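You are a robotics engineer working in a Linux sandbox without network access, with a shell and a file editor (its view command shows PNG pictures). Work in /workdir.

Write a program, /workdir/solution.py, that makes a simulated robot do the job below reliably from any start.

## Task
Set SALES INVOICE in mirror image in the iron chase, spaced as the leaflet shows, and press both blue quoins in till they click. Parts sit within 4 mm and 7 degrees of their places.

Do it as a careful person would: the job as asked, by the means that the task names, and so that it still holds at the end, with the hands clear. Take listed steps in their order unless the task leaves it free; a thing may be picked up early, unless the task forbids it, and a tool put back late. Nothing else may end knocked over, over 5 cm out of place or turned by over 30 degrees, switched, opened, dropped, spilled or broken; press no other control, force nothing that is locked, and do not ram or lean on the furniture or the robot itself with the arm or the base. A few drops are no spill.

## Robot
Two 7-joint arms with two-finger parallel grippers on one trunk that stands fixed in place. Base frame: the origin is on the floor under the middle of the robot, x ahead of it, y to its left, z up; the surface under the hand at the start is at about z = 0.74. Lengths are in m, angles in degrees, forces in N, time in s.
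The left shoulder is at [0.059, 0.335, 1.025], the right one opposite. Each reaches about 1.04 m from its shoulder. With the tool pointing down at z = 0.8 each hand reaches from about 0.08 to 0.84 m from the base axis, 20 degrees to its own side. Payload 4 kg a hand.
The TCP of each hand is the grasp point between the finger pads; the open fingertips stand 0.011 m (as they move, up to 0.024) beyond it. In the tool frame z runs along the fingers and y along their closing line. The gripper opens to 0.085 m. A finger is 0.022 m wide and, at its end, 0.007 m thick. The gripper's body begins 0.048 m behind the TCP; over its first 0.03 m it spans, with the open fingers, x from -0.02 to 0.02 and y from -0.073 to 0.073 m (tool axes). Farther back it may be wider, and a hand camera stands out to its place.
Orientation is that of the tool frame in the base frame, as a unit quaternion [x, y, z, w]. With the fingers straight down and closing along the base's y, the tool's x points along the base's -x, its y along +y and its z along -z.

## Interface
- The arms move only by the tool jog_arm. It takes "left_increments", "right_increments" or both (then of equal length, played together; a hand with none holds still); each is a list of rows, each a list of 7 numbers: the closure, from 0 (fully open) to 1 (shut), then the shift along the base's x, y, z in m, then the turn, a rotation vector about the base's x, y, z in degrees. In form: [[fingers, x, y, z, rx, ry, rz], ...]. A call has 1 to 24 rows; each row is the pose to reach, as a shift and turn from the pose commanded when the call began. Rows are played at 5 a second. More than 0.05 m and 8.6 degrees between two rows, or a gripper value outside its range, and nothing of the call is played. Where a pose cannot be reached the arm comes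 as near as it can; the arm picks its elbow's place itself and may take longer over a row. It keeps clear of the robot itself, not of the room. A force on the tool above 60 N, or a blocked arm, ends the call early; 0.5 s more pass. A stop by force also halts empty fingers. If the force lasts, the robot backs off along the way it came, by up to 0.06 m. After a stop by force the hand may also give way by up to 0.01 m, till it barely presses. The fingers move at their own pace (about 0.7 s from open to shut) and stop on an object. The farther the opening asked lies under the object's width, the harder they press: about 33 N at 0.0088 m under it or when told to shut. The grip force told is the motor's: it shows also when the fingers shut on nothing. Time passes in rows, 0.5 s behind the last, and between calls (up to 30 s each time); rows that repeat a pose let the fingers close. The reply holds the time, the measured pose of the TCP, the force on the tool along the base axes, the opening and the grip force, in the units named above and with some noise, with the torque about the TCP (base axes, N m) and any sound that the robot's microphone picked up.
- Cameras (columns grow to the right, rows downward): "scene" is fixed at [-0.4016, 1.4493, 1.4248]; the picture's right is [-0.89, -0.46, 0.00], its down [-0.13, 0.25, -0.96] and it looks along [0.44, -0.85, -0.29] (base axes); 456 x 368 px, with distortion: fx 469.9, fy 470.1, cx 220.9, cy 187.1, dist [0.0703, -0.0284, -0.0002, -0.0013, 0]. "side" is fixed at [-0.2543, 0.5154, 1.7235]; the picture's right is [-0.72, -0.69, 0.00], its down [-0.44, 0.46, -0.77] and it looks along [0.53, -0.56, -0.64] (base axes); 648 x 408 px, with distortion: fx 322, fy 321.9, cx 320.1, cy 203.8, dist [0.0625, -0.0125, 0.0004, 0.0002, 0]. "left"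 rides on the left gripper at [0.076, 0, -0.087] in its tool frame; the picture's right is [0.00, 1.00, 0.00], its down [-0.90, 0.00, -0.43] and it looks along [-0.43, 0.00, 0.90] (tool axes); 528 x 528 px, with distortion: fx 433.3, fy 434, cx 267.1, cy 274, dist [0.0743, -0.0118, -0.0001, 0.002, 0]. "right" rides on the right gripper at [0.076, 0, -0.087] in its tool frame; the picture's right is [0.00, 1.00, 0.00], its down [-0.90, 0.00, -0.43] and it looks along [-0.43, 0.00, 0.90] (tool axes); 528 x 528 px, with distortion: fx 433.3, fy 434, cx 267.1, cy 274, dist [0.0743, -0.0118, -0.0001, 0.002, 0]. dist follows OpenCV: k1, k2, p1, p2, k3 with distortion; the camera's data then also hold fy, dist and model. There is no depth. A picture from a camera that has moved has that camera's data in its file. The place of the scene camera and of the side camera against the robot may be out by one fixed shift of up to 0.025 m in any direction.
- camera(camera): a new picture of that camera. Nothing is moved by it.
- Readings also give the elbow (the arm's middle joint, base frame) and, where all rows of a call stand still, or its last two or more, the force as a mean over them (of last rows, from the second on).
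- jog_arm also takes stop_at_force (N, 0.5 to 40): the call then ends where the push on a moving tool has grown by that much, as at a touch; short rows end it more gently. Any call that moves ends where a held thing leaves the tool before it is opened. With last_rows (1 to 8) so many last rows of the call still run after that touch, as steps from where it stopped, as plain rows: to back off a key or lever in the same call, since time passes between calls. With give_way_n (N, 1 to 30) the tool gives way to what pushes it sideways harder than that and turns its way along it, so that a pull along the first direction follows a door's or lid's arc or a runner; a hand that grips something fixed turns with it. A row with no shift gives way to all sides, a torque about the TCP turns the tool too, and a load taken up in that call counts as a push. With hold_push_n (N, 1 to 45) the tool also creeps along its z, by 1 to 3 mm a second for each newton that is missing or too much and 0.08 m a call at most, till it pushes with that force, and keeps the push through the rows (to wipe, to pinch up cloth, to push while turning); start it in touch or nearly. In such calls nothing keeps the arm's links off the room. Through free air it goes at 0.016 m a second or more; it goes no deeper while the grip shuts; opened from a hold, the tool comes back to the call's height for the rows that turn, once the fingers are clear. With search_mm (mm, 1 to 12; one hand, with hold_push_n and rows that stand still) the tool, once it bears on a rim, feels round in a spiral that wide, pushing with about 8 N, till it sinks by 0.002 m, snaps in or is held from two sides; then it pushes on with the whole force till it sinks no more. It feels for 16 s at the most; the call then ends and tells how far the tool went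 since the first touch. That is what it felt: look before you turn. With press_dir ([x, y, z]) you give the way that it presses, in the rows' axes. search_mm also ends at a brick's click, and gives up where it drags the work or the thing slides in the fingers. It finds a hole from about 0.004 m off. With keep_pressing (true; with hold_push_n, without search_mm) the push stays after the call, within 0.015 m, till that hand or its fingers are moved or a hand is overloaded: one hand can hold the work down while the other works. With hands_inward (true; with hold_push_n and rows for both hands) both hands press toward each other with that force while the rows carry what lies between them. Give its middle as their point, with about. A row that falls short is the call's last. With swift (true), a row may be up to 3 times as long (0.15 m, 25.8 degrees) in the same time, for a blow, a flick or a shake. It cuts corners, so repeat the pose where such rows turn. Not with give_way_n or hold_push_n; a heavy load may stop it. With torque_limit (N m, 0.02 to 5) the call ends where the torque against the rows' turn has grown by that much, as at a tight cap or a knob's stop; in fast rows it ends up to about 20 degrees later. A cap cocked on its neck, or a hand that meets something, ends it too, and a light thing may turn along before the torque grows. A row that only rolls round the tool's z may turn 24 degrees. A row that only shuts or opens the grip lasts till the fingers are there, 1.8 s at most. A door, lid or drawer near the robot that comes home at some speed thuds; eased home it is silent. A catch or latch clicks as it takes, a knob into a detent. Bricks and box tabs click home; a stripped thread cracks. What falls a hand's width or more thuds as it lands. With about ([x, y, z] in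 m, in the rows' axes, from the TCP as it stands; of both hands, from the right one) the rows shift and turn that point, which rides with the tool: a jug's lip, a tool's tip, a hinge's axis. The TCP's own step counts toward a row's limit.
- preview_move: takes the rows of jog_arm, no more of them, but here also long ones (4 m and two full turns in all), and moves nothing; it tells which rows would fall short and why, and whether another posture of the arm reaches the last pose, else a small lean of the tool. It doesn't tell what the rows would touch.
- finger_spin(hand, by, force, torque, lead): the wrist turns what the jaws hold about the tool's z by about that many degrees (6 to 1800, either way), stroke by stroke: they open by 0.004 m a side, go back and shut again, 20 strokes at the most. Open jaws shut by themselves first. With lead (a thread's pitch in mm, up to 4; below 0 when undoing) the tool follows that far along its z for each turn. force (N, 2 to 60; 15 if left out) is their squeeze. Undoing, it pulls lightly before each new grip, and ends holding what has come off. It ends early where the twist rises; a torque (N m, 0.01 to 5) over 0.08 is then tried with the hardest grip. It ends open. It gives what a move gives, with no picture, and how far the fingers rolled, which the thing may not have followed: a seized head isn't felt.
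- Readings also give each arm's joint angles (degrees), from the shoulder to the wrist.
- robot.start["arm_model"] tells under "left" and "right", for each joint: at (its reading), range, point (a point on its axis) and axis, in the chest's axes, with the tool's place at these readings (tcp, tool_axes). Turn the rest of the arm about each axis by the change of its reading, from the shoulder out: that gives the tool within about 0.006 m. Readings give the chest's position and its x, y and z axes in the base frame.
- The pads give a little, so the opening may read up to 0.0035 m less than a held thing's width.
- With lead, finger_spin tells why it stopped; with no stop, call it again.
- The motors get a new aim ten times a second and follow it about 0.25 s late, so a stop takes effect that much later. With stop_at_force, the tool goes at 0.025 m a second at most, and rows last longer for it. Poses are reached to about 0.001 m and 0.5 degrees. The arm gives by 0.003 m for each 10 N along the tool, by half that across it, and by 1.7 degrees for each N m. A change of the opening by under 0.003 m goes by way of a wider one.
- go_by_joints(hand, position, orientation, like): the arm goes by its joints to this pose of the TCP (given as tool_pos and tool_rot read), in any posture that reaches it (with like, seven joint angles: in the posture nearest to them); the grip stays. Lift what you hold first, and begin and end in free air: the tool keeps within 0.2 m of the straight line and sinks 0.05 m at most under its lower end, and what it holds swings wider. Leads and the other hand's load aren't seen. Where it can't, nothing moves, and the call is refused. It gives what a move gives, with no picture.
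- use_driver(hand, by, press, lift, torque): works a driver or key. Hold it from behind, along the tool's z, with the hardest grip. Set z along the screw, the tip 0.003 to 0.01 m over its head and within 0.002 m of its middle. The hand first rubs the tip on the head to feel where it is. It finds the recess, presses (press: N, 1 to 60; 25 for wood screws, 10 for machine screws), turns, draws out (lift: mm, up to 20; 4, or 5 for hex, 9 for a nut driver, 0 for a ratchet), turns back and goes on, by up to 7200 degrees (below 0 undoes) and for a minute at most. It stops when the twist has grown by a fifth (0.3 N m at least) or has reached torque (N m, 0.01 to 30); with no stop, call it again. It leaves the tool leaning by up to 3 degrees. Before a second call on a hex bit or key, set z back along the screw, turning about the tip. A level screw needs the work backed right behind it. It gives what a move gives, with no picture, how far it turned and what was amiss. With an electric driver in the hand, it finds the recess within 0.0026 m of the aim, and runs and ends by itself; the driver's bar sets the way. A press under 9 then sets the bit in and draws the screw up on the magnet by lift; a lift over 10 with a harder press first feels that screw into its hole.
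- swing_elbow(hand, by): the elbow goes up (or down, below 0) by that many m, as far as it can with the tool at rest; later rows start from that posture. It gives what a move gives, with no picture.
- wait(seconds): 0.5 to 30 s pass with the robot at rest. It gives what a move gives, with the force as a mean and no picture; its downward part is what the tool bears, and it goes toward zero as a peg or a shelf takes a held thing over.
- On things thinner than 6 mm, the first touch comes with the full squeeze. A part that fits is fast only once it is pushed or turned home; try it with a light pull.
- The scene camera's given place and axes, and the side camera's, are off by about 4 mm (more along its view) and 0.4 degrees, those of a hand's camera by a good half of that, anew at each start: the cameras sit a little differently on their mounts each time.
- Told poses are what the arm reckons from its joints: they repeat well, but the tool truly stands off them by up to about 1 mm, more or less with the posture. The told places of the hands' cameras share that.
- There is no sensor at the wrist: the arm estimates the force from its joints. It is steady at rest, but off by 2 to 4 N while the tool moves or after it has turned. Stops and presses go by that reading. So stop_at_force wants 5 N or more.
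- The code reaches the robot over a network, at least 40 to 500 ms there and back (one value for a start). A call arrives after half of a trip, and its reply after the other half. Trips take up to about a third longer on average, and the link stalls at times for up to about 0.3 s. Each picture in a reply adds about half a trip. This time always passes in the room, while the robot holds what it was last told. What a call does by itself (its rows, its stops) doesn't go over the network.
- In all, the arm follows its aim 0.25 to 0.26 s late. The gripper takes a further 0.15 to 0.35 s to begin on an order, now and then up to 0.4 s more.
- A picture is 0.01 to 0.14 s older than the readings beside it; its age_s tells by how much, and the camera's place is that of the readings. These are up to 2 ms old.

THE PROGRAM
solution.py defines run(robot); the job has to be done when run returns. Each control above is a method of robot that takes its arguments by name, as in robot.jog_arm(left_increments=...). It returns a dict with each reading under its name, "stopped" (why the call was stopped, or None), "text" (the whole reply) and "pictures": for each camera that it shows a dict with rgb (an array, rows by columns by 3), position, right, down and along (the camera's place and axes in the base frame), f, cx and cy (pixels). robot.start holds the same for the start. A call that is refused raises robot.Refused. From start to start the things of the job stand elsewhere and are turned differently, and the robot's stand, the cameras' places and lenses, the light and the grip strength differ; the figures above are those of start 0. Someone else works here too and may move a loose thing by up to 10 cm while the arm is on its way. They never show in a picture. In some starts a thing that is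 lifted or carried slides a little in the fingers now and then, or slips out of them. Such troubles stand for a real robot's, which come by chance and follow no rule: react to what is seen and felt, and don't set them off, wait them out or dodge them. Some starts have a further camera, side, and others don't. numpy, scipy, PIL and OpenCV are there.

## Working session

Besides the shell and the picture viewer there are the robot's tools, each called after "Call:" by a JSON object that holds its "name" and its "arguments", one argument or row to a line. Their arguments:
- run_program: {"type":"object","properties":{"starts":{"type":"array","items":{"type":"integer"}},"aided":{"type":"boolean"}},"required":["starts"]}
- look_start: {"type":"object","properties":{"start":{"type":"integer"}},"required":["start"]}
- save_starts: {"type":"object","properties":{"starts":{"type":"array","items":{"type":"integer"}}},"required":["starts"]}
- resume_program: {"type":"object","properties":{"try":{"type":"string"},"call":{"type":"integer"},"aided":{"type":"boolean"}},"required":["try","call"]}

Start 0 reads:
time_s: 0.0
left_tool_pos: [0.4975, 0.2177, 1.0173]
left_tool_rot: [0.001, 1.0, 0.0, 0.0]
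left_ft_force: [0.0, 0.0, 0.0]
left_torque: [0.0, 0.0, 0.0]
left_opening: 0.0853
left_grip_force: 0.0
left_joint angles: [-10.4, 25.5, -37.6, 84.7, 15.7, 75.1, 151.5]
left_elbow: [0.234, 0.369, 1.4061]
right_tool_pos: [0.5458, -0.3052, 0.9964]
right_tool_rot: [0.0, 1.0, 0.0, 0.0]
right_ft_force: [0.0, 0.0, 0.0]
right_torque: [0.0, 0.0, 0.0]
right_opening: 0.0853
right_grip_force: 0.1
right_joint angles: [-30.2, 39.2, -61.1, 79.9, 34.1, 80.5, 149.3]
right_elbow: [0.2822, -0.469, 1.3538]
chest position: [0.0001, -0.0001, 1.0248]
chest axes: [[1.0, 0.0, 0.0], [0.0, 1.0, 0.0], [0.0, 0.0, 1.0]]
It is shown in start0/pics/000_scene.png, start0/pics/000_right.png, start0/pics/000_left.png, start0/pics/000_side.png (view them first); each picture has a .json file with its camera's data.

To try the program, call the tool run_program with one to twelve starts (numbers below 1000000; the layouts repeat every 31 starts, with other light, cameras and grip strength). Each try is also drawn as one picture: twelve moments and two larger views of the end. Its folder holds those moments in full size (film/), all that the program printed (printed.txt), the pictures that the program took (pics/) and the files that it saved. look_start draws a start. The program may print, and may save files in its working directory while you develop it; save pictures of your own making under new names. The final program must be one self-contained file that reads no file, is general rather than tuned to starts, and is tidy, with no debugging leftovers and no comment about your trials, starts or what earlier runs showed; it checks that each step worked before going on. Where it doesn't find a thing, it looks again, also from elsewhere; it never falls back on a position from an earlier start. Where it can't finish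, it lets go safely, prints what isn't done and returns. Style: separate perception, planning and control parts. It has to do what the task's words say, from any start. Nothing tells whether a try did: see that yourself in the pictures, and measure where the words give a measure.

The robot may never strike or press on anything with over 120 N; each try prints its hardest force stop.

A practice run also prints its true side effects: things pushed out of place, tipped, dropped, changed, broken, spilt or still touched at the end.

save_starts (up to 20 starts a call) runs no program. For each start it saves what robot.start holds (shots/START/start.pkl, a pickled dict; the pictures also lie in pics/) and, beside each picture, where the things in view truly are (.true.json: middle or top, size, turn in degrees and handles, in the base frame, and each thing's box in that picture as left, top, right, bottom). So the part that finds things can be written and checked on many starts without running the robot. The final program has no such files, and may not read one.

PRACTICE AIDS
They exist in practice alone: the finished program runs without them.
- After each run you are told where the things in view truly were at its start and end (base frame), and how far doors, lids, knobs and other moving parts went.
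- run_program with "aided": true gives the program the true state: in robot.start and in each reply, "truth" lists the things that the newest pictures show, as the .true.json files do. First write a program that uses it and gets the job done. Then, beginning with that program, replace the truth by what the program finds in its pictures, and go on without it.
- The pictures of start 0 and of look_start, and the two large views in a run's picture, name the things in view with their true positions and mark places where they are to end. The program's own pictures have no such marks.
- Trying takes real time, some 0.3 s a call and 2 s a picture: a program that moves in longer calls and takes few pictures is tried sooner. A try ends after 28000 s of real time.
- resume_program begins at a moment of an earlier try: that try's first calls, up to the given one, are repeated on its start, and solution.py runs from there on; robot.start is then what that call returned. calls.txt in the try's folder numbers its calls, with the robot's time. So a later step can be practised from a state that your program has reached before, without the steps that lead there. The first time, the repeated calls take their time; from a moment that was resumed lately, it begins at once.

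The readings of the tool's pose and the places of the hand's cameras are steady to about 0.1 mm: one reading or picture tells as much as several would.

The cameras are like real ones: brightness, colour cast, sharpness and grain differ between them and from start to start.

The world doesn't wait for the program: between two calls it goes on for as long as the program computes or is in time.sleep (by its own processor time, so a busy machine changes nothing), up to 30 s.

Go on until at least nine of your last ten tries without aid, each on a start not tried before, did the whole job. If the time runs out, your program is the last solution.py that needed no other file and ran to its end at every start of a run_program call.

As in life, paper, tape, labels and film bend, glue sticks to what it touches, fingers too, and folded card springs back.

```bash
cd /workdir; ls -laR . | head -50; cat start0/pics/*.json; nproc; free -g; python3 -c "import cv2, scipy, numpy; print(cv2.__version__, scipy.__version__, numpy.__version__)"
```

```text
.:
total 16
drwxr-xr-x  4 agent agent 4096 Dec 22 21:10 .
drwxr-xr-x 22 root  root  4096 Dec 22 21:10 ..
drwxr-xr-x  2 agent agent 4096 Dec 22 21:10 pics
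drwxr-xr-x  3 agent agent 4096 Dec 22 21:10 start0

./pics:
total 8
drwxr-xr-x 2 agent agent 4096 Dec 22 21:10 .
drwxr-xr-x 4 agent agent 4096 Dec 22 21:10 ..

./start0:
total 12
drwxr-xr-x 3 agent agent 4096 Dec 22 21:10 .
drwxr-xr-x 4 agent agent 4096 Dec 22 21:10 ..
drwxr-xr-x 2 agent agent 4096 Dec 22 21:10 pics

./start0/pics:
total 1372
drwxr-xr-x 2 agent agent   4096 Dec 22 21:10 .
drwxr-xr-x 3 agent agent   4096 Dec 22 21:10 ..
-rw-r--r-- 1 agent agent    274 Jan  1  1970 000_left.json
-rw-r--r-- 1 agent agent 408988 Jan  1  1970 000_left.png
-rw-r--r-- 1 agent agent    275 Jan  1  1970 000_right.json
-rw-r--r-- 1 agent agent 343651 Jan  1  1970 000_right.png
-rw-r--r-- 1 agent agent    280 Jan  1  1970 000_scene.json
-rw-r--r-- 1 agent agent 258870 Jan  1  1970 000_scene.png
-rw-r--r-- 1 agent agent    278 Jan  1  1970 000_side.json
-rw-r--r-- 1 agent agent 361466 Jan  1  1970 000_side.png
{"position": [0.4224, 0.2174, 1.1041], "right": [0.0032, 1.0, 0.0001], "down": [0.9031, -0.0029, 0.4293], "along": [0.4293, -0.0014, -0.9031], "f": 433.3, "cx": 267.1, "cy": 274.0, "fy": 434.0, "dist": [0.0743, -0.0118, -0.0001, 0.002, 0], "model": "radial", "age_s": 0.017}{"position": [0.4698, -0.3051, 1.0843], "right": [0.0017, 1.0, 0.0002], "down": [0.9028, -0.0016, 0.4301], "along": [0.4301, -0.0005, -0.9028], "f": 433.3, "cx": 267.1, "cy": 274.0, "fy": 434.0, "dist": [0.0743, -0.0118, -0.0001, 0.002, 0], "model": "radial", "age_s": 0.044}{"position": [-0.4016, 1.4493, 1.4248], "right": [-0.8897, -0.4565, 0.0], "down": [-0.1304, 0.2542, -0.9583], "along": [0.4375, -0.8526, -0.2857], "f": 469.9, "cx": 220.9, "cy": 187.1, "fy": 470.1, "dist": [0.0703, -0.0284, -0.0002, -0.0013, 0], "model": "radial", "age_s": 0.043}{"position": [-0.2543, 0.5154, 1.7235], "right": [-0.7234, -0.6905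, 0.0], "down": [-0.4421, 0.4632, -0.7681], "along": [0.5303, -0.5556, -0.6403], "f": 322.0, "cx": 320.1, "cy": 203.8, "fy": 321.9, "dist": [0.0625, -0.0125, 0.0004, 0.0002, 0], "model": "radial", "age_s": 0.023}2
               total        used        free      shared  buff/cache   available
Mem:               3           0           3           0           0           3
Swap:              0           0           0
4.12.0 1.16.1 2.3.5
```

View /workdir/start0/pics/000_scene.png

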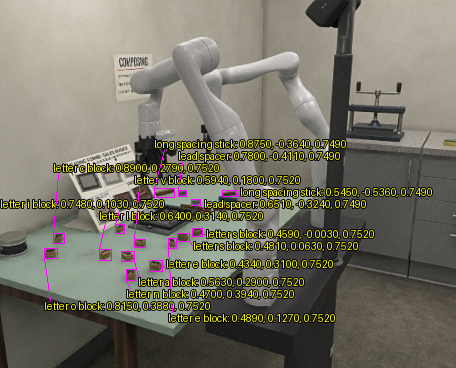

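View /workdir/start0/pics/000_right.png

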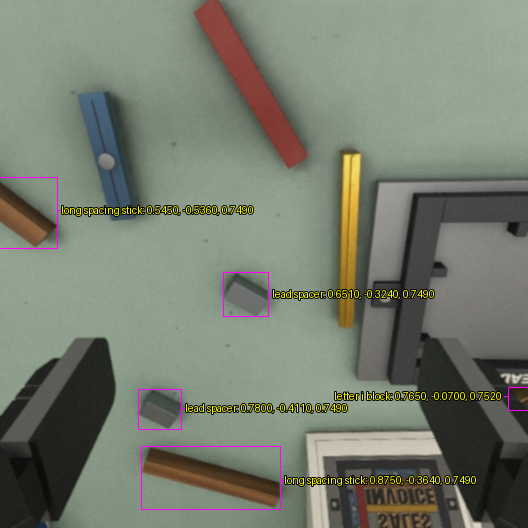

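View /workdir/start0/pics/000_left.png

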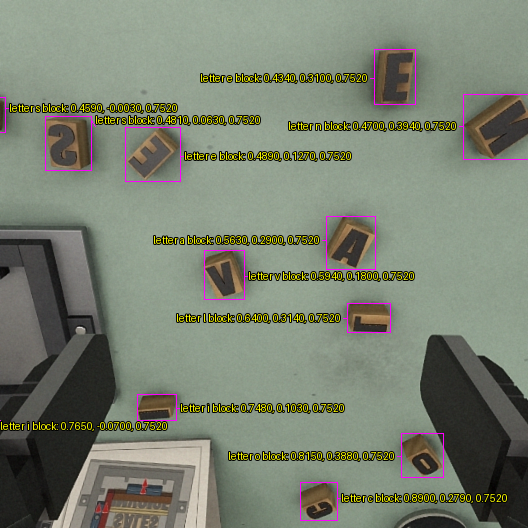

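View /workdir/start0/pics/000_side.png

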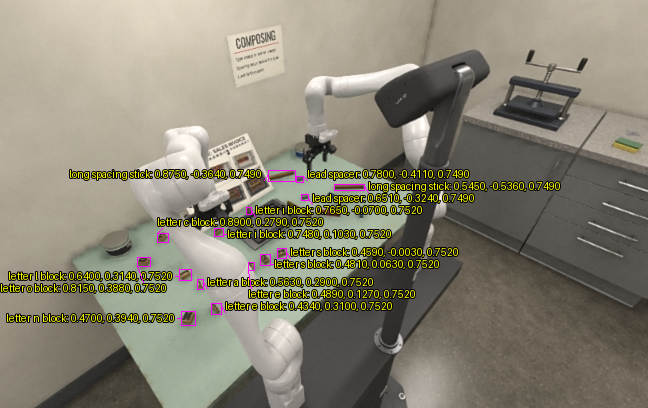

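Call:
{"name": "save_starts", "arguments": {
  "starts": [0,1,2,3,4,5,6,7,8,9,10,11,12,13,14,15,16,17,18,19]
}}

```text
shots/0: start.pkl, pics/000_scene.true.json, pics/000_right.true.json, pics/000_left.true.json, pics/000_side.true.json
shots/1: start.pkl, pics/000_scene.true.json, pics/000_right.true.json, pics/000_left.true.json, pics/000_side.true.json
shots/2: start.pkl, pics/000_scene.true.json, pics/000_right.true.json, pics/000_left.true.json, pics/000_side.true.json
shots/3: start.pkl, pics/000_scene.true.json, pics/000_right.true.json, pics/000_left.true.json, pics/000_side.true.json
shots/4: start.pkl, pics/000_scene.true.json, pics/000_right.true.json, pics/000_left.true.json, pics/000_side.true.json
shots/5: start.pkl, pics/000_scene.true.json, pics/000_right.true.json, pics/000_left.true.json, pics/000_side.true.json
shots/6: start.pkl, pics/000_scene.true.json, pics/000_right.true.json, pics/000_left.true.json, pics/000_side.true.json
shots/7: start.pkl, pics/000_scene.true.json, pics/000_right.true.json, pics/000_left.true.json, pics/000_side.true.json
shots/8: start.pkl, pics/000_scene.true.json, pics/000_right.true.json, pics/000_left.true.json, pics/000_side.true.json
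shots/9: start.pkl, pics/000_scene.true.json, pics/000_right.true.json, pics/000_left.true.json, pics/000_side.true.json
shots/10: start.pkl, pics/000_scene.true.json, pics/000_right.true.json, pics/000_left.true.json, pics/000_side.true.json
shots/11: start.pkl, pics/000_scene.true.json, pics/000_right.true.json, pics/000_left.true.json, pics/000_side.true.json
shots/12: start.pkl, pics/000_scene.true.json, pics/000_right.true.json, pics/000_left.true.json, pics/000_side.true.json
shots/13: start.pkl, pics/000_scene.true.json, pics/000_right.true.json, pics/000_left.true.json, pics/000_side.true.json
shots/14: start.pkl, pics/000_scene.true.json, pics/000_right.true.json, pics/000_left.true.json, pics/000_side.true.json
shots/15: start.pkl, pics/000_scene.true.json, pics/000_right.true.json, pics/000_left.true.json, pics/000_side.true.json
shots/16: start.pkl, pics/000_scene.true.json, pics/000_right.true.json, pics/000_left.true.json, pics/000_side.true.json
shots/17: start.pkl, pics/000_scene.true.json, pics/000_right.true.json, pics/000_left.true.json, pics/000_side.true.json
shots/18: start.pkl, pics/000_scene.true.json, pics/000_right.true.json, pics/000_left.true.json, pics/000_side.true.json
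shots/19: start.pkl, pics/000_scene.true.json, pics/000_right.true.json, pics/000_left.true.json, pics/000_side.true.json
```

```bash
cd /workdir; ls shots/0 shots/0/pics; cat shots/0/pics/000_scene.true.json | head -c 5000; echo; python3 -c "
import pickle
d=pickle.load(open('shots/0/start.pkl','rb'))
for k,v in d.items():
    if k=='pictures':
        for c,p in v.items(): print(c,{a:(b if a!='rgb' else b.shape) for a,b in p.items()})
    else: print(k,v)
"
```

```text
shots/0:
pics
start.pkl

shots/0/pics:
000_left.json
000_left.png
000_left.true.json
000_right.json
000_right.png
000_right.true.json
000_scene.json
000_scene.png
000_scene.true.json
000_side.json
000_side.png
000_side.true.json
{"time_s": 0.0, "things": [{"name": "letter s block", "centre": [0.459, -0.003, 0.752], "size": [0.022, 0.034, 0.023], "yaw": -19.0, "tilt": 0, "foot_top_z": [0.74, 0.763], "box": [192, 228, 202, 236]}, {"name": "letter a block", "centre": [0.563, 0.29, 0.752], "size": [0.027, 0.034, 0.023], "yaw": 67.0, "tilt": 0, "foot_top_z": [0.74, 0.763], "box": [121, 251, 134, 261]}, {"name": "letter l block", "centre": [0.64, 0.314, 0.752], "size": [0.018, 0.034, 0.023], "yaw": -2.0, "tilt": 0, "foot_top_z": [0.74, 0.763], "box": [99, 249, 111, 260]}, {"name": "letter e block", "centre": [0.434, 0.31, 0.752], "size": [0.02, 0.034, 0.023], "yaw": -89.0, "tilt": 0, "foot_top_z": [0.74, 0.763], "box": [149, 260, 162, 271]}, {"name": "letter s block", "centre": [0.481, 0.063, 0.752], "size": [0.022, 0.034, 0.023], "yaw": 85.0, "tilt": 0, "foot_top_z": [0.74, 0.763], "box": [177, 233, 189, 241]}, {"name": "letter i block", "centre": [0.748, 0.103, 0.752], "size": [0.013, 0.034, 0.023], "yaw": 5.0, "tilt": 0, "foot_top_z": [0.74, 0.763], "box": [115, 224, 124, 233]}, {"name": "letter n block",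 "centre": [0.47, 0.394, 0.752], "size": [0.028, 0.034, 0.023], "yaw": -142.0, "tilt": 0, "foot_top_z": [0.74, 0.763], "box": [126, 269, 135, 280]}, {"name": "letter v block", "centre": [0.594, 0.18, 0.752], "size": [0.026, 0.034, 0.023], "yaw": 108.0, "tilt": 0, "foot_top_z": [0.74, 0.763], "box": [134, 239, 145, 247]}, {"name": "letter o block", "centre": [0.815, 0.388, 0.752], "size": [0.024, 0.034, 0.023], "yaw": 128.0, "tilt": 0, "foot_top_z": [0.74, 0.763], "box": [44, 248, 57, 258]}, {"name": "letter i block", "centre": [0.765, -0.07, 0.752], "size": [0.013, 0.034, 0.023], "yaw": 41.0, "tilt": 0, "foot_top_z": [0.74, 0.763]}, {"name": "letter c block", "centre": [0.89, 0.279, 0.752], "size": [0.023, 0.034, 0.023], "yaw": 30.0, "tilt": 0, "foot_top_z": [0.74, 0.763], "box": [53, 233, 64, 243]}, {"name": "letter e block", "centre": [0.489, 0.127, 0.752], "size": [0.02, 0.034, 0.023], "yaw": 42.0, "tilt": 0, "foot_top_z": [0.74, 0.763], "box": [168, 238, 176, 248]}, {"name": "lead spacer", "centre": [0.651, -0.324, 0.749], "size": [0.019, 0.034, 0.019], "yaw": -33.0, "tilt": 0, "foot_top_z": [0.74, 0.759], "box": [191, 199, 200, 205]}, {"name": "lead spacer", "centre": [0.78, -0.411, 0.749], "size": [0.019, 0.034, 0.019], "yaw": 145.0, "tilt": 0, "foot_top_z": [0.74, 0.759], "box": [178, 190, 186, 196]}, {"name": "long spacing stick", "centre": [0.545, -0.536, 0.749], "size": [0.149, 0.017, 0.019], "yaw": 45.0, "tilt": 0, "foot_top_z": [0.74, 0.759], "box": [222, 190, 236, 196]}, {"name": "long spacing stick", "centre": [0.875, -0.364, 0.749], "size": [0.149, 0.017, 0.019], "yaw": 69.0, "tilt": 0, "foot_top_z": [0.74, 0.759], "box": [154, 188, 174, 197]}]}
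stopped None
text time_s: 0.0
left_tool_pos: [0.4975, 0.2177, 1.0173]
left_tool_rot: [0.001, 1.0, 0.0, 0.0]
left_ft_force: [0.0, 0.0, 0.0]
left_torque: [0.0, 0.0, 0.0]
left_opening: 0.0853
left_grip_force: 0.0
left_joint angles: [-10.4, 25.5, -37.6, 84.7, 15.7, 75.1, 151.5]
left_elbow: [0.234, 0.369, 1.4061]
right_tool_pos: [0.5458, -0.3052, 0.9964]
right_tool_rot: [0.0, 1.0, 0.0, 0.0]
right_ft_force: [0.0, 0.0, 0.0]
right_torque: [0.0, 0.0, 0.0]
right_opening: 0.0853
right_grip_force: 0.1
right_joint angles: [-30.2, 39.2, -61.1, 79.9, 34.1, 80.5, 149.3]
right_elbow: [0.2822, -0.469, 1.3538]
chest position: [0.0001, -0.0001, 1.0248]
chest axes: [[1.0, 0.0, 0.0], [0.0, 1.0, 0.0], [0.0, 0.0, 1.0]]
time_s 0.0
left_tool_pos [0.4975, 0.2177, 1.0173]
left_tool_rot [0.001, 1.0, 0.0, 0.0]
left_ft_force [0.0, 0.0, 0.0]
left_torque [0.0, 0.0, 0.0]
left_opening 0.0853
left_grip_force 0.0
left_joint angles [-10.4, 25.5, -37.6, 84.7, 15.7, 75.1, 151.5]
left_elbow [0.234, 0.369, 1.4061]
right_tool_pos [0.5458, -0.3052, 0.9964]
right_tool_rot [0.0, 1.0, 0.0, 0.0]
right_ft_force [0.0, 0.0, 0.0]
right_torque [0.0, 0.0, 0.0]
right_opening 0.0853
right_grip_force 0.1
right_joint angles [-30.2, 39.2, -61.1, 79.9, 34.1, 80.5, 149.3]
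right_elbow [0.2822, -0.469, 1.3538]
chest position [0.0001, -0.0001, 1.0248]
chest axes [[1.0, 0.0, 0.0], [0.0, 1.0, 0.0], [0.0, 0.0, 1.0]]
scene {'position': array([-0.4016,  1.4493,  1.4248]), 'right': array([-0.8897, -0.4565,  0.    ]), 'down': array([-0.1304,  0.2542, -0.9583]), 'along': array([ 0.4375, -0.8526, -0.2857]), 'f': 469.9, 'cx': 220.9, 'cy': 187.1, 'fy': 470.1, 'dist': array([ 0.0703, -0.0284, -0.0002, -0.0013,  0.    ]), 'model': 'radial', 'age_s': 0.043, 'rgb': (368, 456, 3)}
right {'position': array([ 0.4698, -0.3051,  1.0843]), 'right': array([1.7e-03, 1.0e+00, 2.0e-04]), 'down': array([ 0.9028, -0.0016,  0.4301]), 'along': array([ 4.301e-01, -5.000e-04, -9.028e-01]), 'f': 433.3, 'cx': 267.1, 'cy': 274.0, 'fy': 434.0, 'dist': array([ 0.0743, -0.0118, -0.0001,  0.002 ,  0.    ]), 'model': 'radial', 'age_s': 0.044, 'rgb': (528, 528, 3)}
left {'position': array([0.4224, 0.2174, 1.1041]), 'right': array([3.2e-03, 1.0e+00, 1.0e-04]), 'down': array([ 0.9031, -0.0029,  0.4293]), 'along': array([ 0.4293, -0.0014, -0.9031]), 'f': 433.3, 'cx': 267.1, 'cy': 274.0, 'fy': 434.0, 'dist': array([ 0.0743, -0.0118, -0.0001,  0.002 ,  0.    ]), 'model': 'radial', 'age_s': 0.017, 'rgb': (528, 528, 3)}
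side {'position': array([-0.2543,  0.5154,  1.7235]), 'right': array([-0.7234, -0.6905,  0.    ]), 'down': array([-0.4421,  0.4632, -0.7681]), 'along': array([ 0.5303, -0.5556, -0.6403]), 'f': 322.0, 'cx': 320.1, 'cy': 203.8, 'fy': 321.9, 'dist': array([ 0.0625, -0.0125,  0.0004,  0.0002,  0.    ]), 'model': 'radial', 'age_s': 0.023, 'rgb': (408, 648, 3)}
arm_model {'left': {'at': [-10.36, 25.54, -37.56, 84.75, 15.74, 75.09, 151.54], 'range': [[-175.0, 175.0], [-126.0, 126.0], [-175.0, 175.0], [2.0, 145.0], [-175.0, 175.0], [-117.0, 117.0], [-175.0, 175.0]], 'point': [[0.06, 0.33, -0.1284], [0.059, 0.3353, 0.0], [0.1471, 0.3579, 0.1898], [0.2338, 0.3686, 0.3813], [0.4081, 0.2667, 0.3293], [0.4979, 0.2176, 0.302], [0.4977, 0.2174, 0.1345]], 'axis': [[0.0, 0.0, -1.0], [-0.1799, 0.9837, 0.0], [0.4241, 0.0775, 0.9023], [0.3984, 0.8788, -0.2628], [0.8487, -0.4619, -0.2577], [0.4778, 0.8785, -0.0007], [-0.0007, -0.0004, -1.0]], 'slides': [False, False, False, False, False, False, False], 'tcp': [0.4976, 0.2173, -0.0075], 'tool_axes': [[-1.0, 0.0015, 0.0007], [0.0015, 1.0, -0.0004], [-0.0007, -0.0004, -1.0]]}, 'right': {'at': [-30.16, 39.18, -61.06, 79.95, 34.1, 80.48, 149.26], 'range': [[-175.0, 175.0], [-126.0, 126.0], [-175.0, 175.0], [2.0, 145.0], [-175.0, 175.0], [-117.0, 117.0], [-175.0, 175.0]], 'point': [[0.06, -0.33, -0.1284], [0.0573, -0.3346, 0.0], [0.169, -0.4069, 0.1631], [0.2818, -0.4689, 0.3297], [0.4562, -0.359, 0.2987], [0.5459, -0.3054, 0.2811], [0.5458, -0.3053, 0.1136]], 'axis': [[0.0, 0.0, 1.0], [0.5024, 0.8646, 0.0], [-0.5463, 0.3174, -0.7751], [-0.3434, 0.7592, 0.5529], [-0.8476, -0.5041, 0.1657], [-0.5111, 0.8595, 0.0], [0.0003, 0.0001, 1.0]], 'slides': [False, False, False, False, False, False, False], 'tcp': [0.5458, -0.3053, -0.0284], 'tool_axes': [[-1.0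, 0.0001, 0.0003], [0.0001, 1.0, -0.0001], [-0.0003, -0.0001, -1.0]]}}
```

```bash
cd /workdir; mkdir -p dev view; cat > dev/sheet.py <<'E'
import pickle,sys,numpy as np,cv2
def sheet(starts,name):
    rows=[]
    for s in starts:
        d=pickle.load(open(f'shots/{s}/start.pkl','rb'))
        P=d['pictures']
        ims=[P['right']['rgb'],P['left']['rgb']]
        sc=cv2.resize(P['scene']['rgb'],None,fx=528/P['scene']['rgb'].shape[0],fy=528/P['scene']['rgb'].shape[0])
        ims=[cv2.resize(i,(528,528)) for i in ims]+[cv2.resize(sc,(654,528))]
        rows.append(np.hstack(ims))
    cv2.imwrite(name,np.vstack(rows)[:,:,::-1])
sheet([0,1,2],'view/a.png');sheet([3,4,5],'view/b.png')
E
python3 dev/sheet.py; python3 -c "
import json,pickle,collections
for s in range(20):
    d=pickle.load(open(f'shots/{s}/start.pkl','rb'))
    names=collections.Counter()
    T={}
    for c in d['pictures']:
        t=json.load(open(f'shots/{s}/pics/000_{c}.true.json'))
        for x in t['things']: T[(x['name'],tuple(x['centre']))]=x
    print(s,list(d['pictures']),d['pictures']['left']['rgb'].shape,d['pictures']['left']['f'],d['left_tool_pos'],d['right_tool_pos'],d['chest position'],len(T), set(k for k in t))
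    print('   ',sorted(set((x['name'].replace('letter ','').replace(' block',''),tuple(x['size'])) for x in T.values())), set(x['foot_top_z'][0] for x in T.values()))
"
```

```text
0 ['scene', 'right', 'left', 'side'] (528, 528, 3) 433.3 [0.4975, 0.2177, 1.0173] [0.5458, -0.3052, 0.9964] [0.0001, -0.0001, 1.0248] 16 {'time_s', 'things'}
    [('a', (0.027, 0.034, 0.023)), ('c', (0.023, 0.034, 0.023)), ('e', (0.02, 0.034, 0.023)), ('i', (0.013, 0.034, 0.023)), ('l', (0.018, 0.034, 0.023)), ('lead spacer', (0.019, 0.034, 0.019)), ('long spacing stick', (0.149, 0.017, 0.019)), ('n', (0.028, 0.034, 0.023)), ('o', (0.024, 0.034, 0.023)), ('s', (0.022, 0.034, 0.023)), ('v', (0.026, 0.034, 0.023))] {0.74}
1 ['scene', 'right', 'left', 'side'] (528, 528, 3) 433.3 [0.4813, 0.252, 1.0335] [0.5096, -0.1891, 1.015] [0.0002, -0.0, 1.0249] 16 {'time_s', 'things'}
    [('a', (0.027, 0.034, 0.023)), ('c', (0.023, 0.034, 0.023)), ('e', (0.02, 0.034, 0.023)), ('i', (0.013, 0.034, 0.023)), ('l', (0.018, 0.034, 0.023)), ('lead spacer', (0.019, 0.034, 0.019)), ('long spacing stick', (0.149, 0.017, 0.019)), ('n', (0.028, 0.034, 0.023)), ('o', (0.024, 0.034, 0.023)), ('s', (0.022, 0.034, 0.023)), ('v', (0.026, 0.034, 0.023))] {0.74}
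2 ['scene', 'right', 'left', 'side'] (528, 528, 3) 433.3 [0.4527, 0.0829, 1.052] [0.4837, -0.25, 1.0082] [-0.0001, -0.0001, 1.0247] 16 {'time_s', 'things'}
    [('a', (0.027, 0.034, 0.023)), ('c', (0.023, 0.034, 0.023)), ('e', (0.02, 0.034, 0.023)), ('i', (0.013, 0.034, 0.023)), ('l', (0.018, 0.034, 0.023)), ('lead spacer', (0.019, 0.034, 0.019)), ('long spacing stick', (0.149, 0.017, 0.019)), ('n', (0.028, 0.034, 0.023)), ('o', (0.024, 0.034, 0.023)), ('s', (0.022, 0.034, 0.023)), ('v', (0.026, 0.034, 0.023))] {0.74}
3 ['scene', 'right', 'left', 'side'] (528, 528, 3) 433.3 [0.4554, 0.0648, 1.0931] [0.4343, -0.3273, 1.0564] [0.0, 0.0, 1.0247] 16 {'time_s', 'things'}
    [('a', (0.027, 0.034, 0.023)), ('c', (0.023, 0.034, 0.023)), ('e', (0.02, 0.034, 0.023)), ('i', (0.013, 0.034, 0.023)), ('l', (0.018, 0.034, 0.023)), ('lead spacer', (0.019, 0.034, 0.019)), ('long spacing stick', (0.149, 0.017, 0.019)), ('n', (0.028, 0.034, 0.023)), ('o', (0.024, 0.034, 0.023)), ('s', (0.022, 0.034, 0.023)), ('v', (0.026, 0.034, 0.023))] {0.74}
4 ['scene', 'right', 'left', 'side'] (528, 528, 3) 433.3 [0.5257, 0.2569, 0.9982] [0.4499, -0.0942, 1.0764] [0.0001, -0.0, 1.0247] 16 {'time_s', 'things'}
    [('a', (0.027, 0.034, 0.023)), ('c', (0.023, 0.034, 0.023)), ('e', (0.02, 0.034, 0.023)), ('i', (0.013, 0.034, 0.023)), ('l', (0.018, 0.034, 0.023)), ('lead spacer', (0.019, 0.034, 0.019)), ('long spacing stick', (0.149, 0.017, 0.019)), ('n', (0.028, 0.034, 0.023)), ('o', (0.024, 0.034, 0.023)), ('s', (0.022, 0.034, 0.023)), ('v', (0.026, 0.034, 0.023))] {0.74}
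5 ['scene', 'right', 'left', 'side'] (528, 528, 3) 433.3 [0.498, 0.2175, 1.0352] [0.5187, -0.1613, 1.0138] [-0.0, 0.0, 1.0249] 16 {'time_s', 'things'}
    [('a', (0.027, 0.034, 0.023)), ('c', (0.023, 0.034, 0.023)), ('e', (0.02, 0.034, 0.023)), ('i', (0.013, 0.034, 0.023)), ('l', (0.018, 0.034, 0.023)), ('lead spacer', (0.019, 0.034, 0.019)), ('long spacing stick', (0.149, 0.017, 0.019)), ('n', (0.028, 0.034, 0.023)), ('o', (0.024, 0.034, 0.023)), ('s', (0.022, 0.034, 0.023)), ('v', (0.026, 0.034, 0.023))] {0.74}
6 ['scene', 'right', 'left', 'side'] (528, 528, 3) 433.3 [0.492, 0.2311, 1.0438] [0.4972, -0.2198, 1.053] [-0.0001, 0.0002, 1.0247] 16 {'time_s', 'things'}
    [('a', (0.027, 0.034, 0.023)), ('c', (0.023, 0.034, 0.023)), ('e', (0.02, 0.034, 0.023)), ('i', (0.013, 0.034, 0.023)), ('l', (0.018, 0.034, 0.023)), ('lead spacer', (0.019, 0.034, 0.019)), ('long spacing stick', (0.149, 0.017, 0.019)), ('n', (0.028, 0.034, 0.023)), ('o', (0.024, 0.034, 0.023)), ('s', (0.022, 0.034, 0.023)), ('v', (0.026, 0.034, 0.023))] {0.74}
7 ['scene', 'right', 'left', 'side'] (528, 528, 3) 433.3 [0.4384, 0.1387, 1.0584] [0.4962, -0.2225, 1.0416] [-0.0001, -0.0, 1.0247] 16 {'time_s', 'things'}
    [('a', (0.027, 0.034, 0.023)), ('c', (0.023, 0.034, 0.023)), ('e', (0.02, 0.034, 0.023)), ('i', (0.013, 0.034, 0.023)), ('l', (0.018, 0.034, 0.023)), ('lead spacer', (0.019, 0.034, 0.019)), ('long spacing stick', (0.149, 0.017, 0.019)), ('n', (0.028, 0.034, 0.023)), ('o', (0.024, 0.034, 0.023)), ('s', (0.022, 0.034, 0.023)), ('v', (0.026, 0.034, 0.023))] {0.74}
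8 ['scene', 'right', 'left', 'side'] (528, 528, 3) 433.3 [0.5112, 0.3635, 0.996] [0.4438, -0.1203, 1.0935] [0.0001, -0.0001, 1.0248] 16 {'time_s', 'things'}
    [('a', (0.027, 0.034, 0.023)), ('c', (0.023, 0.034, 0.023)), ('e', (0.02, 0.034, 0.023)), ('i', (0.013, 0.034, 0.023)), ('l', (0.018, 0.034, 0.023)), ('lead spacer', (0.019, 0.034, 0.019)), ('long spacing stick', (0.149, 0.017, 0.019)), ('n', (0.028, 0.034, 0.023)), ('o', (0.024, 0.034, 0.023)), ('s', (0.022, 0.034, 0.023)), ('v', (0.026, 0.034, 0.023))] {0.74}
9 ['scene', 'right', 'left', 'side'] (528, 528, 3) 433.3 [0.4345, 0.1506, 1.0849] [0.4914, -0.2325, 1.0696] [-0.0001, -0.0002, 1.0246] 16 {'time_s', 'things'}
    [('a', (0.027, 0.034, 0.023)), ('c', (0.023, 0.034, 0.023)), ('e', (0.02, 0.034, 0.023)), ('i', (0.013, 0.034, 0.023)), ('l', (0.018, 0.034, 0.023)), ('lead spacer', (0.019, 0.034, 0.019)), ('long spacing stick', (0.149, 0.017, 0.019)), ('n', (0.028, 0.034, 0.023)), ('o', (0.024, 0.034, 0.023)), ('s', (0.022, 0.034, 0.023)), ('v', (0.026, 0.034, 0.023))] {0.74}
10 ['scene', 'right', 'left', 'side'] (528, 528, 3) 433.3 [0.4912, 0.2302, 0.9986] [0.4277, -0.1687, 1.0909] [0.0002, -0.0001, 1.0248] 16 {'time_s', 'things'}
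    [('a', (0.027, 0.034, 0.023)), ('c', (0.023, 0.034, 0.023)), ('e', (0.02, 0.034, 0.023)), ('i', (0.013, 0.034, 0.023)), ('l', (0.018, 0.034, 0.023)), ('lead spacer', (0.019, 0.034, 0.019)), ('long spacing stick', (0.149, 0.017, 0.019)), ('n', (0.028, 0.034, 0.023)), ('o', (0.024, 0.034, 0.023)), ('s', (0.022, 0.034, 0.023)), ('v', (0.026, 0.034, 0.023))] {0.74}
11 ['scene', 'right', 'left', 'side'] (528, 528, 3) 433.3 [0.4801, 0.2551, 1.0698] [0.4262, -0.1727, 1.0827] [-0.0001, -0.0001, 1.0249] 16 {'time_s', 'things'}
    [('a', (0.027, 0.034, 0.023)), ('c', (0.023, 0.034, 0.023)), ('e', (0.02, 0.034, 0.023)), ('i', (0.013, 0.034, 0.023)), ('l', (0.018, 0.034, 0.023)), ('lead spacer', (0.019, 0.034, 0.019)), ('long spacing stick', (0.149, 0.017, 0.019)), ('n', (0.028, 0.034, 0.023)), ('o', (0.024, 0.034, 0.023)), ('s', (0.022, 0.034, 0.023)), ('v', (0.026, 0.034, 0.023))] {0.74}
12 ['scene', 'right', 'left', 'side'] (528, 528, 3) 433.3 [0.5295, 0.1199, 0.9918] [0.4746, -0.2643, 0.9994] [0.0001, -0.0, 1.0249] 16 {'time_s', 'things'}
    [('a', (0.027, 0.034, 0.023)), ('brass rule', (0.149, 0.013, 0.023)), ('c', (0.023, 0.034, 0.023)), ('e', (0.02, 0.034, 0.023)), ('i', (0.013, 0.034, 0.023)), ('l', (0.018, 0.034, 0.023)), ('lead spacer', (0.019, 0.034, 0.019)), ('long spacing stick', (0.149, 0.017, 0.019)), ('n', (0.028, 0.034, 0.023)), ('o', (0.024, 0.034, 0.023)), ('red side stick', (0.017, 0.116, 0.019)), ('s', (0.022, 0.034, 0.023)), ('v', (0.026, 0.034, 0.023))] {0.74}
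13 ['scene', 'right', 'left', 'side'] (528, 528, 3) 433.3 [0.4356, 0.1472, 1.0714] [0.4338, -0.1531, 1.0671] [-0.0001, 0.0001, 1.0246] 16 {'time_s', 'things'}
    [('a', (0.027, 0.034, 0.023)), ('c', (0.023, 0.034, 0.023)), ('e', (0.02, 0.034, 0.023)), ('i', (0.013, 0.034, 0.023)), ('l', (0.018, 0.034, 0.023)), ('lead spacer', (0.019, 0.034, 0.019)), ('long spacing stick', (0.149, 0.017, 0.019)), ('n', (0.028, 0.034, 0.023)), ('o', (0.024, 0.034, 0.023)), ('s', (0.022, 0.034, 0.023)), ('v', (0.026, 0.034, 0.023))] {0.74}
14 ['scene', 'right', 'left', 'side'] (528, 528, 3) 433.3 [0.4189, 0.1903, 1.0823] [0.428, -0.1682, 1.08] [0.0, -0.0, 1.0248] 16 {'time_s', 'things'}
    [('a', (0.027, 0.034, 0.023)), ('c', (0.023, 0.034, 0.023)), ('e', (0.02, 0.034, 0.023)), ('i', (0.013, 0.034, 0.023)), ('l', (0.018, 0.034, 0.023)), ('lead spacer', (0.019, 0.034, 0.019)), ('long spacing stick', (0.149, 0.017, 0.019)), ('n', (0.028, 0.034, 0.023)), ('o', (0.024, 0.034, 0.023)), ('s', (0.022, 0.034, 0.023)), ('v', (0.026, 0.034, 0.023))] {0.74}
15 ['scene', 'right', 'left', 'side'] (528, 528, 3) 433.3 [0.4223, 0.1818, 1.0808] [0.4146, -0.1981, 1.075] [-0.0, -0.0, 1.025] 16 {'time_s', 'things'}
    [('a', (0.027, 0.034, 0.023)), ('c', (0.023, 0.034, 0.023)), ('e', (0.02, 0.034, 0.023)), ('i', (0.013, 0.034, 0.023)), ('l', (0.018, 0.034, 0.023)), ('lead spacer', (0.019, 0.034, 0.019)), ('long spacing stick', (0.149, 0.017, 0.019)), ('n', (0.028, 0.034, 0.023)), ('o', (0.024, 0.034, 0.023)), ('s', (0.022, 0.034, 0.023)), ('v', (0.026, 0.034, 0.023))] {0.74}
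16 ['scene', 'right', 'left', 'side'] (528, 528, 3) 433.3 [0.516, 0.2773, 0.9948] [0.4447, -0.1166, 1.0467] [-0.0, -0.0001, 1.0248] 16 {'time_s', 'things'}
    [('a', (0.027, 0.034, 0.023)), ('c', (0.023, 0.034, 0.023)), ('e', (0.02, 0.034, 0.023)), ('i', (0.013, 0.034, 0.023)), ('l', (0.018, 0.034, 0.023)), ('lead spacer', (0.019, 0.034, 0.019)), ('long spacing stick', (0.149, 0.017, 0.019)), ('n', (0.028, 0.034, 0.023)), ('o', (0.024, 0.034, 0.023)), ('s', (0.022, 0.034, 0.023)), ('v', (0.026, 0.034, 0.023))] {0.74}
17 ['scene', 'right', 'left', 'side'] (528, 528, 3) 433.3 [0.4218, 0.1838, 1.0903] [0.4986, -0.2182, 1.0127] [0.0, -0.0, 1.0249] 16 {'time_s', 'things'}
    [('a', (0.027, 0.034, 0.023)), ('c', (0.023, 0.034, 0.023)), ('e', (0.02, 0.034, 0.023)), ('i', (0.013, 0.034, 0.023)), ('l', (0.018, 0.034, 0.023)), ('lead spacer', (0.019, 0.034, 0.019)), ('long spacing stick', (0.149, 0.017, 0.019)), ('n', (0.028, 0.034, 0.023)), ('o', (0.024, 0.034, 0.023)), ('s', (0.022, 0.034, 0.023)), ('v', (0.026, 0.034, 0.023))] {0.74}
18 ['scene', 'right', 'left', 'side'] (528, 528, 3) 433.3 [0.4856, 0.2435, 1.0592] [0.4397, -0.1351, 1.0765] [-0.0, 0.0001, 1.0248] 16 {'time_s', 'things'}
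    [('a', (0.027, 0.034, 0.023)), ('c', (0.023, 0.034, 0.023)), ('e', (0.02, 0.034, 0.023)), ('i', (0.013, 0.034, 0.023)), ('l', (0.018, 0.034, 0.023)), ('lead spacer', (0.019, 0.034, 0.019)), ('long spacing stick', (0.149, 0.017, 0.019)), ('n', (0.028, 0.034, 0.023)), ('o', (0.024, 0.034, 0.023)), ('s', (0.022, 0.034, 0.023)), ('v', (0.026, 0.034, 0.023))] {0.74}
19 ['scene', 'right', 'left', 'side'] (528, 528, 3) 433.3 [0.498, 0.2171, 1.0] [0.4121, -0.2045, 1.0845] [0.0, -0.0001, 1.025] 16 {'time_s', 'things'}
    [('a', (0.027, 0.034, 0.023)), ('c', (0.023, 0.034, 0.023)), ('e', (0.02, 0.034, 0.023)), ('i', (0.013, 0.034, 0.023)), ('l', (0.018, 0.034, 0.023)), ('lead spacer', (0.019, 0.034, 0.019)), ('long spacing stick', (0.149, 0.017, 0.019)), ('n', (0.028, 0.034, 0.023)), ('o', (0.024, 0.034, 0.023)), ('s', (0.022, 0.034, 0.023)), ('v', (0.026, 0.034, 0.023))] {0.74}
```

View /workdir/view/a.png

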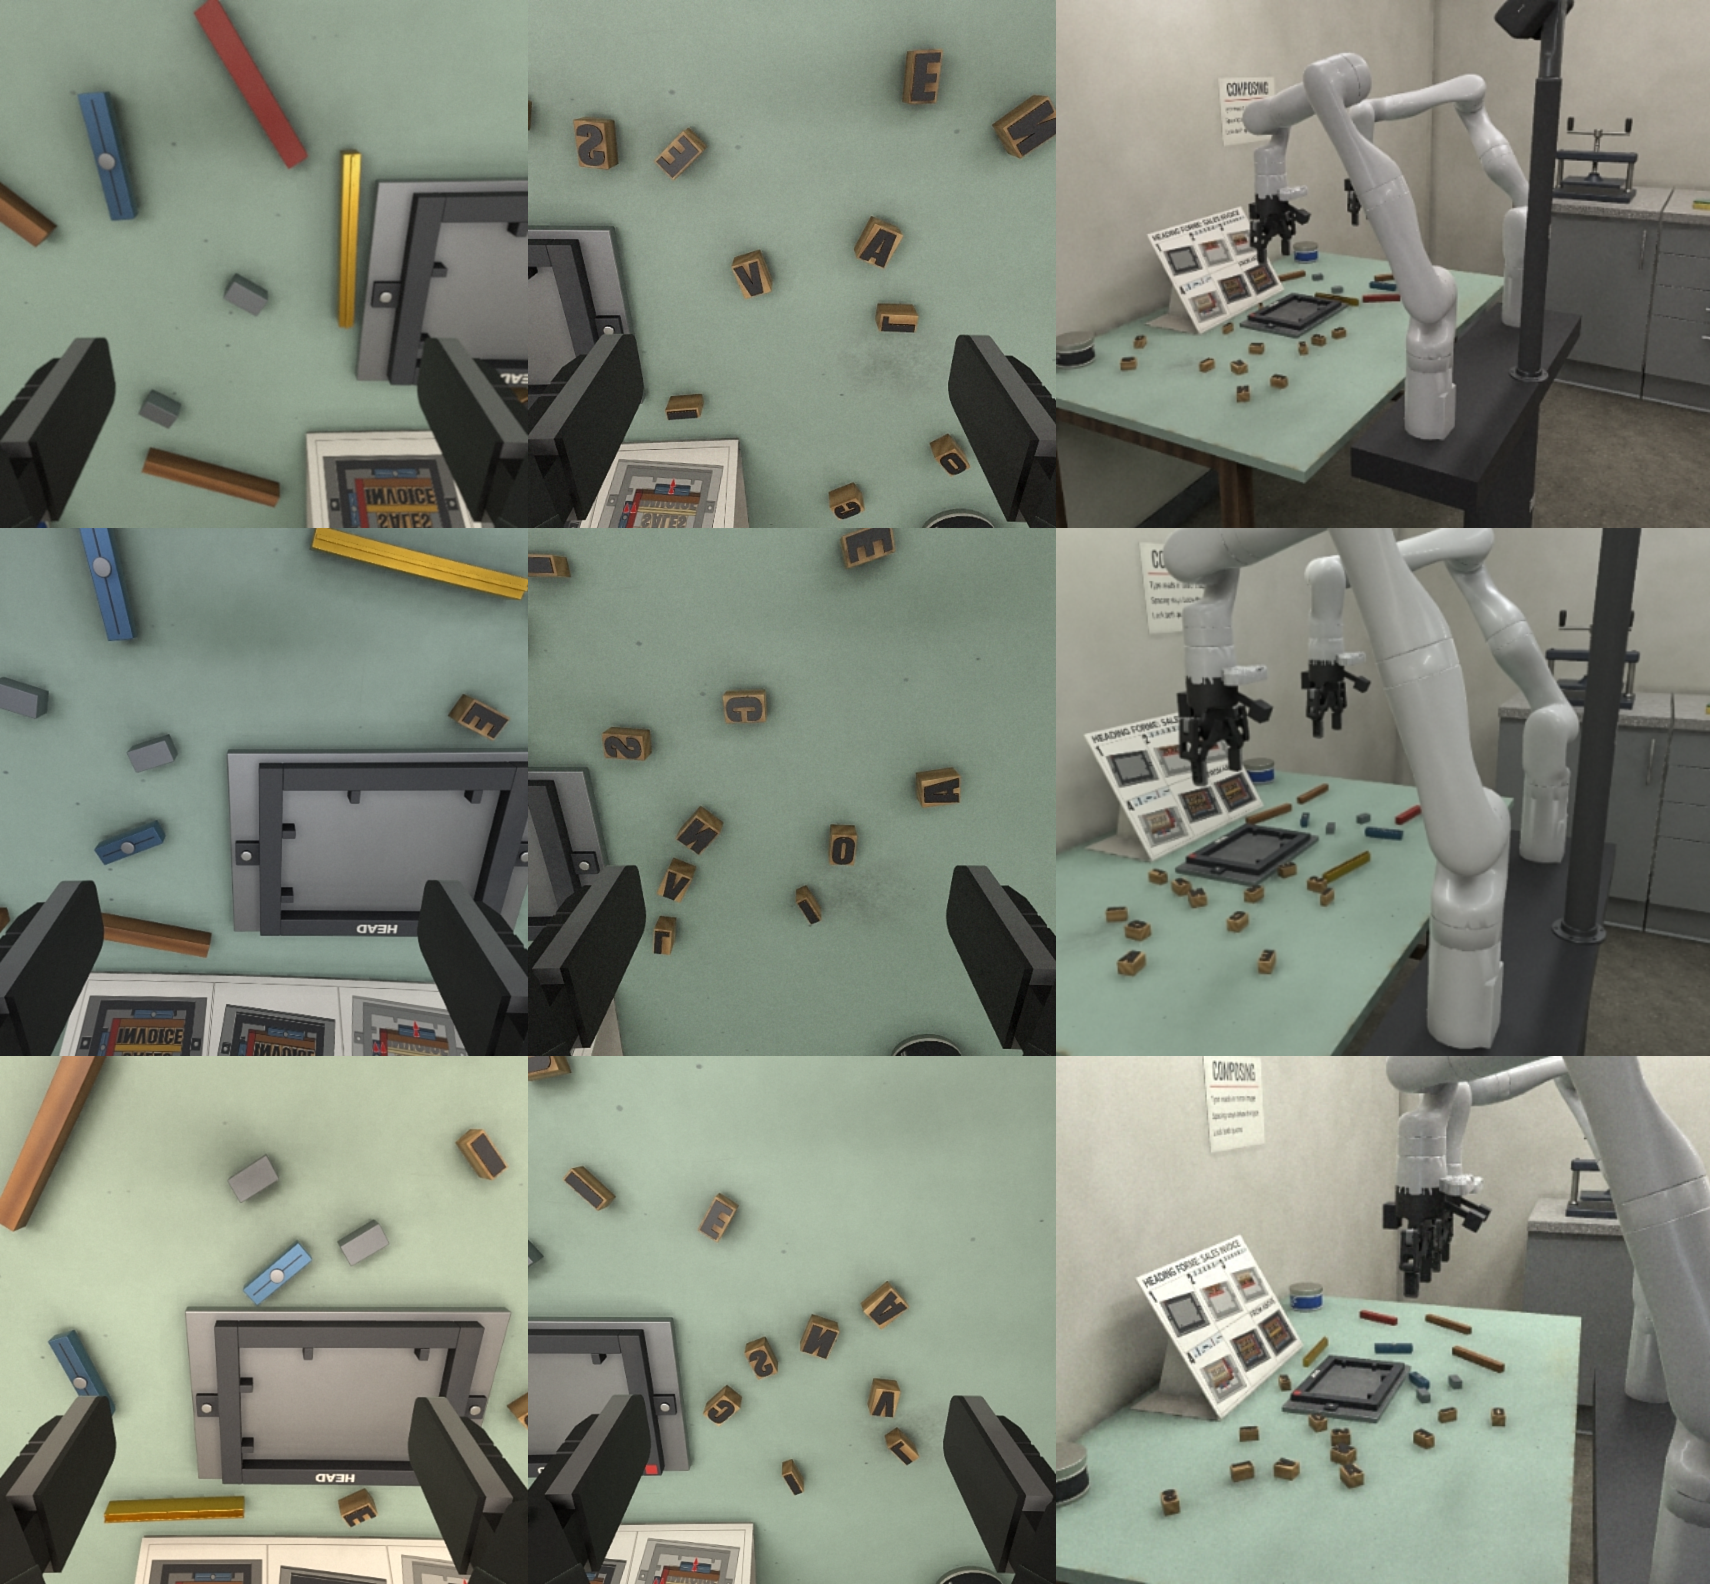

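```bash
cd /workdir; cat > dev/cam.py <<'E'
import numpy as np, cv2, json, pickle
def rays(p, uv):
    K=np.array([[p['f'],0,p['cx']],[0,p.get('fy',p['f']),p['cy']],[0,0,1]])
    n=cv2.undistortPoints(np.array(uv,float).reshape(-1,1,2),K,np.array(p['dist'],float)).reshape(-1,2)
    return n[:,:1]*np.array(p['right'])+n[:,1:]*np.array(p['down'])+np.array(p['along'])
def ground(p,uv,z):
    r=rays(p,uv); o=np.array(p['position'])
    return o+r*((z-o[2])/r[:,2:])
def proj(p,X):
    X=np.asarray(X,float); d=X-np.array(p['position'])
    z=d@np.array(p['along']); x=d@np.array(p['right'])/z; y=d@np.array(p['down'])/z
    k1,k2,p1,p2,k3=p['dist']; r2=x*x+y*y; g=1+k1*r2+k2*r2*r2+k3*r2**3
    xd=x*g+2*p1*x*y+p2*(r2+2*x*x); yd=y*g+p1*(r2+2*y*y)+2*p2*x*y
    return np.stack([p['f']*xd+p['cx'],p['fy']*yd+p['cy']],-1)
def load(path):
    p=json.load(open(path+'.json')); p['rgb']=cv2.imread(path+'.png')[:,:,::-1].copy(); return p
E
python3 -c "
import sys; sys.path.insert(0,'dev')
from cam import *
p=load('shots/0/pics/000_right'); print(ground(p,[[306,433],[378,181],[356,380]],0.74))
p=load('shots/0/pics/000_left'); print(ground(p,[[210,440],[85,230]],0.74))
"
cat > solution.py <<'E'
import numpy as np
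from scipy.spatial.transform import Rotation as R
DOWN=R.from_quat([0,1,0,0])
def run(robot):
    st={'s':robot.start}
    def move(h,pos,rot,g=0):
        s=st['s']; p0=np.array(s[h+'_tool_pos']); r0=R.from_quat(s[h+'_tool_rot'])
        d=np.array(pos)-p0; rv=np.degrees((rot*r0.inv()).as_rotvec())
        n=int(max(np.linalg.norm(d)/0.04,np.linalg.norm(rv)/8,1))+1
        rows=[[g,*(d*k/n),*(rv*k/n)] for k in range(1,n+1)]
        rows=[[float(x) for x in r] for r in rows]
        st['s']=s=robot.jog_arm(**{h+'_increments':rows+[rows[-1]]})
        print(s['text'], list(s['pictures']), list(s))
    move('left',[0.45,0.35,1.05],DOWN)
    move('right',[0.58,-0.09,1.0],DOWN)
    r=robot.camera(camera='right'); print(r['text'],list(r))
    move('right',[0.62,-0.09,0.9],DOWN)
    robot.camera(camera='right')
    tilt=R.from_euler('y',-35,degrees=True)*DOWN
    move('right',[0.66,-0.06,1.0],tilt)
    robot.camera(camera='right')
    for y in (-0.17,-0.06,0.05):
        move('right',[0.765,y,0.925],tilt)
        robot.camera(camera='right')
    for y in (0.05,-0.06,-0.17):
        move('right',[0.82,y,1.01],tilt)
        robot.camera(camera='right')
E
```

```text
[[ 0.81906918 -0.26476301  0.74      ]
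 [ 0.55251382 -0.21737897  0.74      ]
 [ 0.74970121 -0.2178171   0.74      ]]
[[0.80118377 0.15194312 0.74      ]
 [0.5522659  0.05695623 0.74      ]]
```

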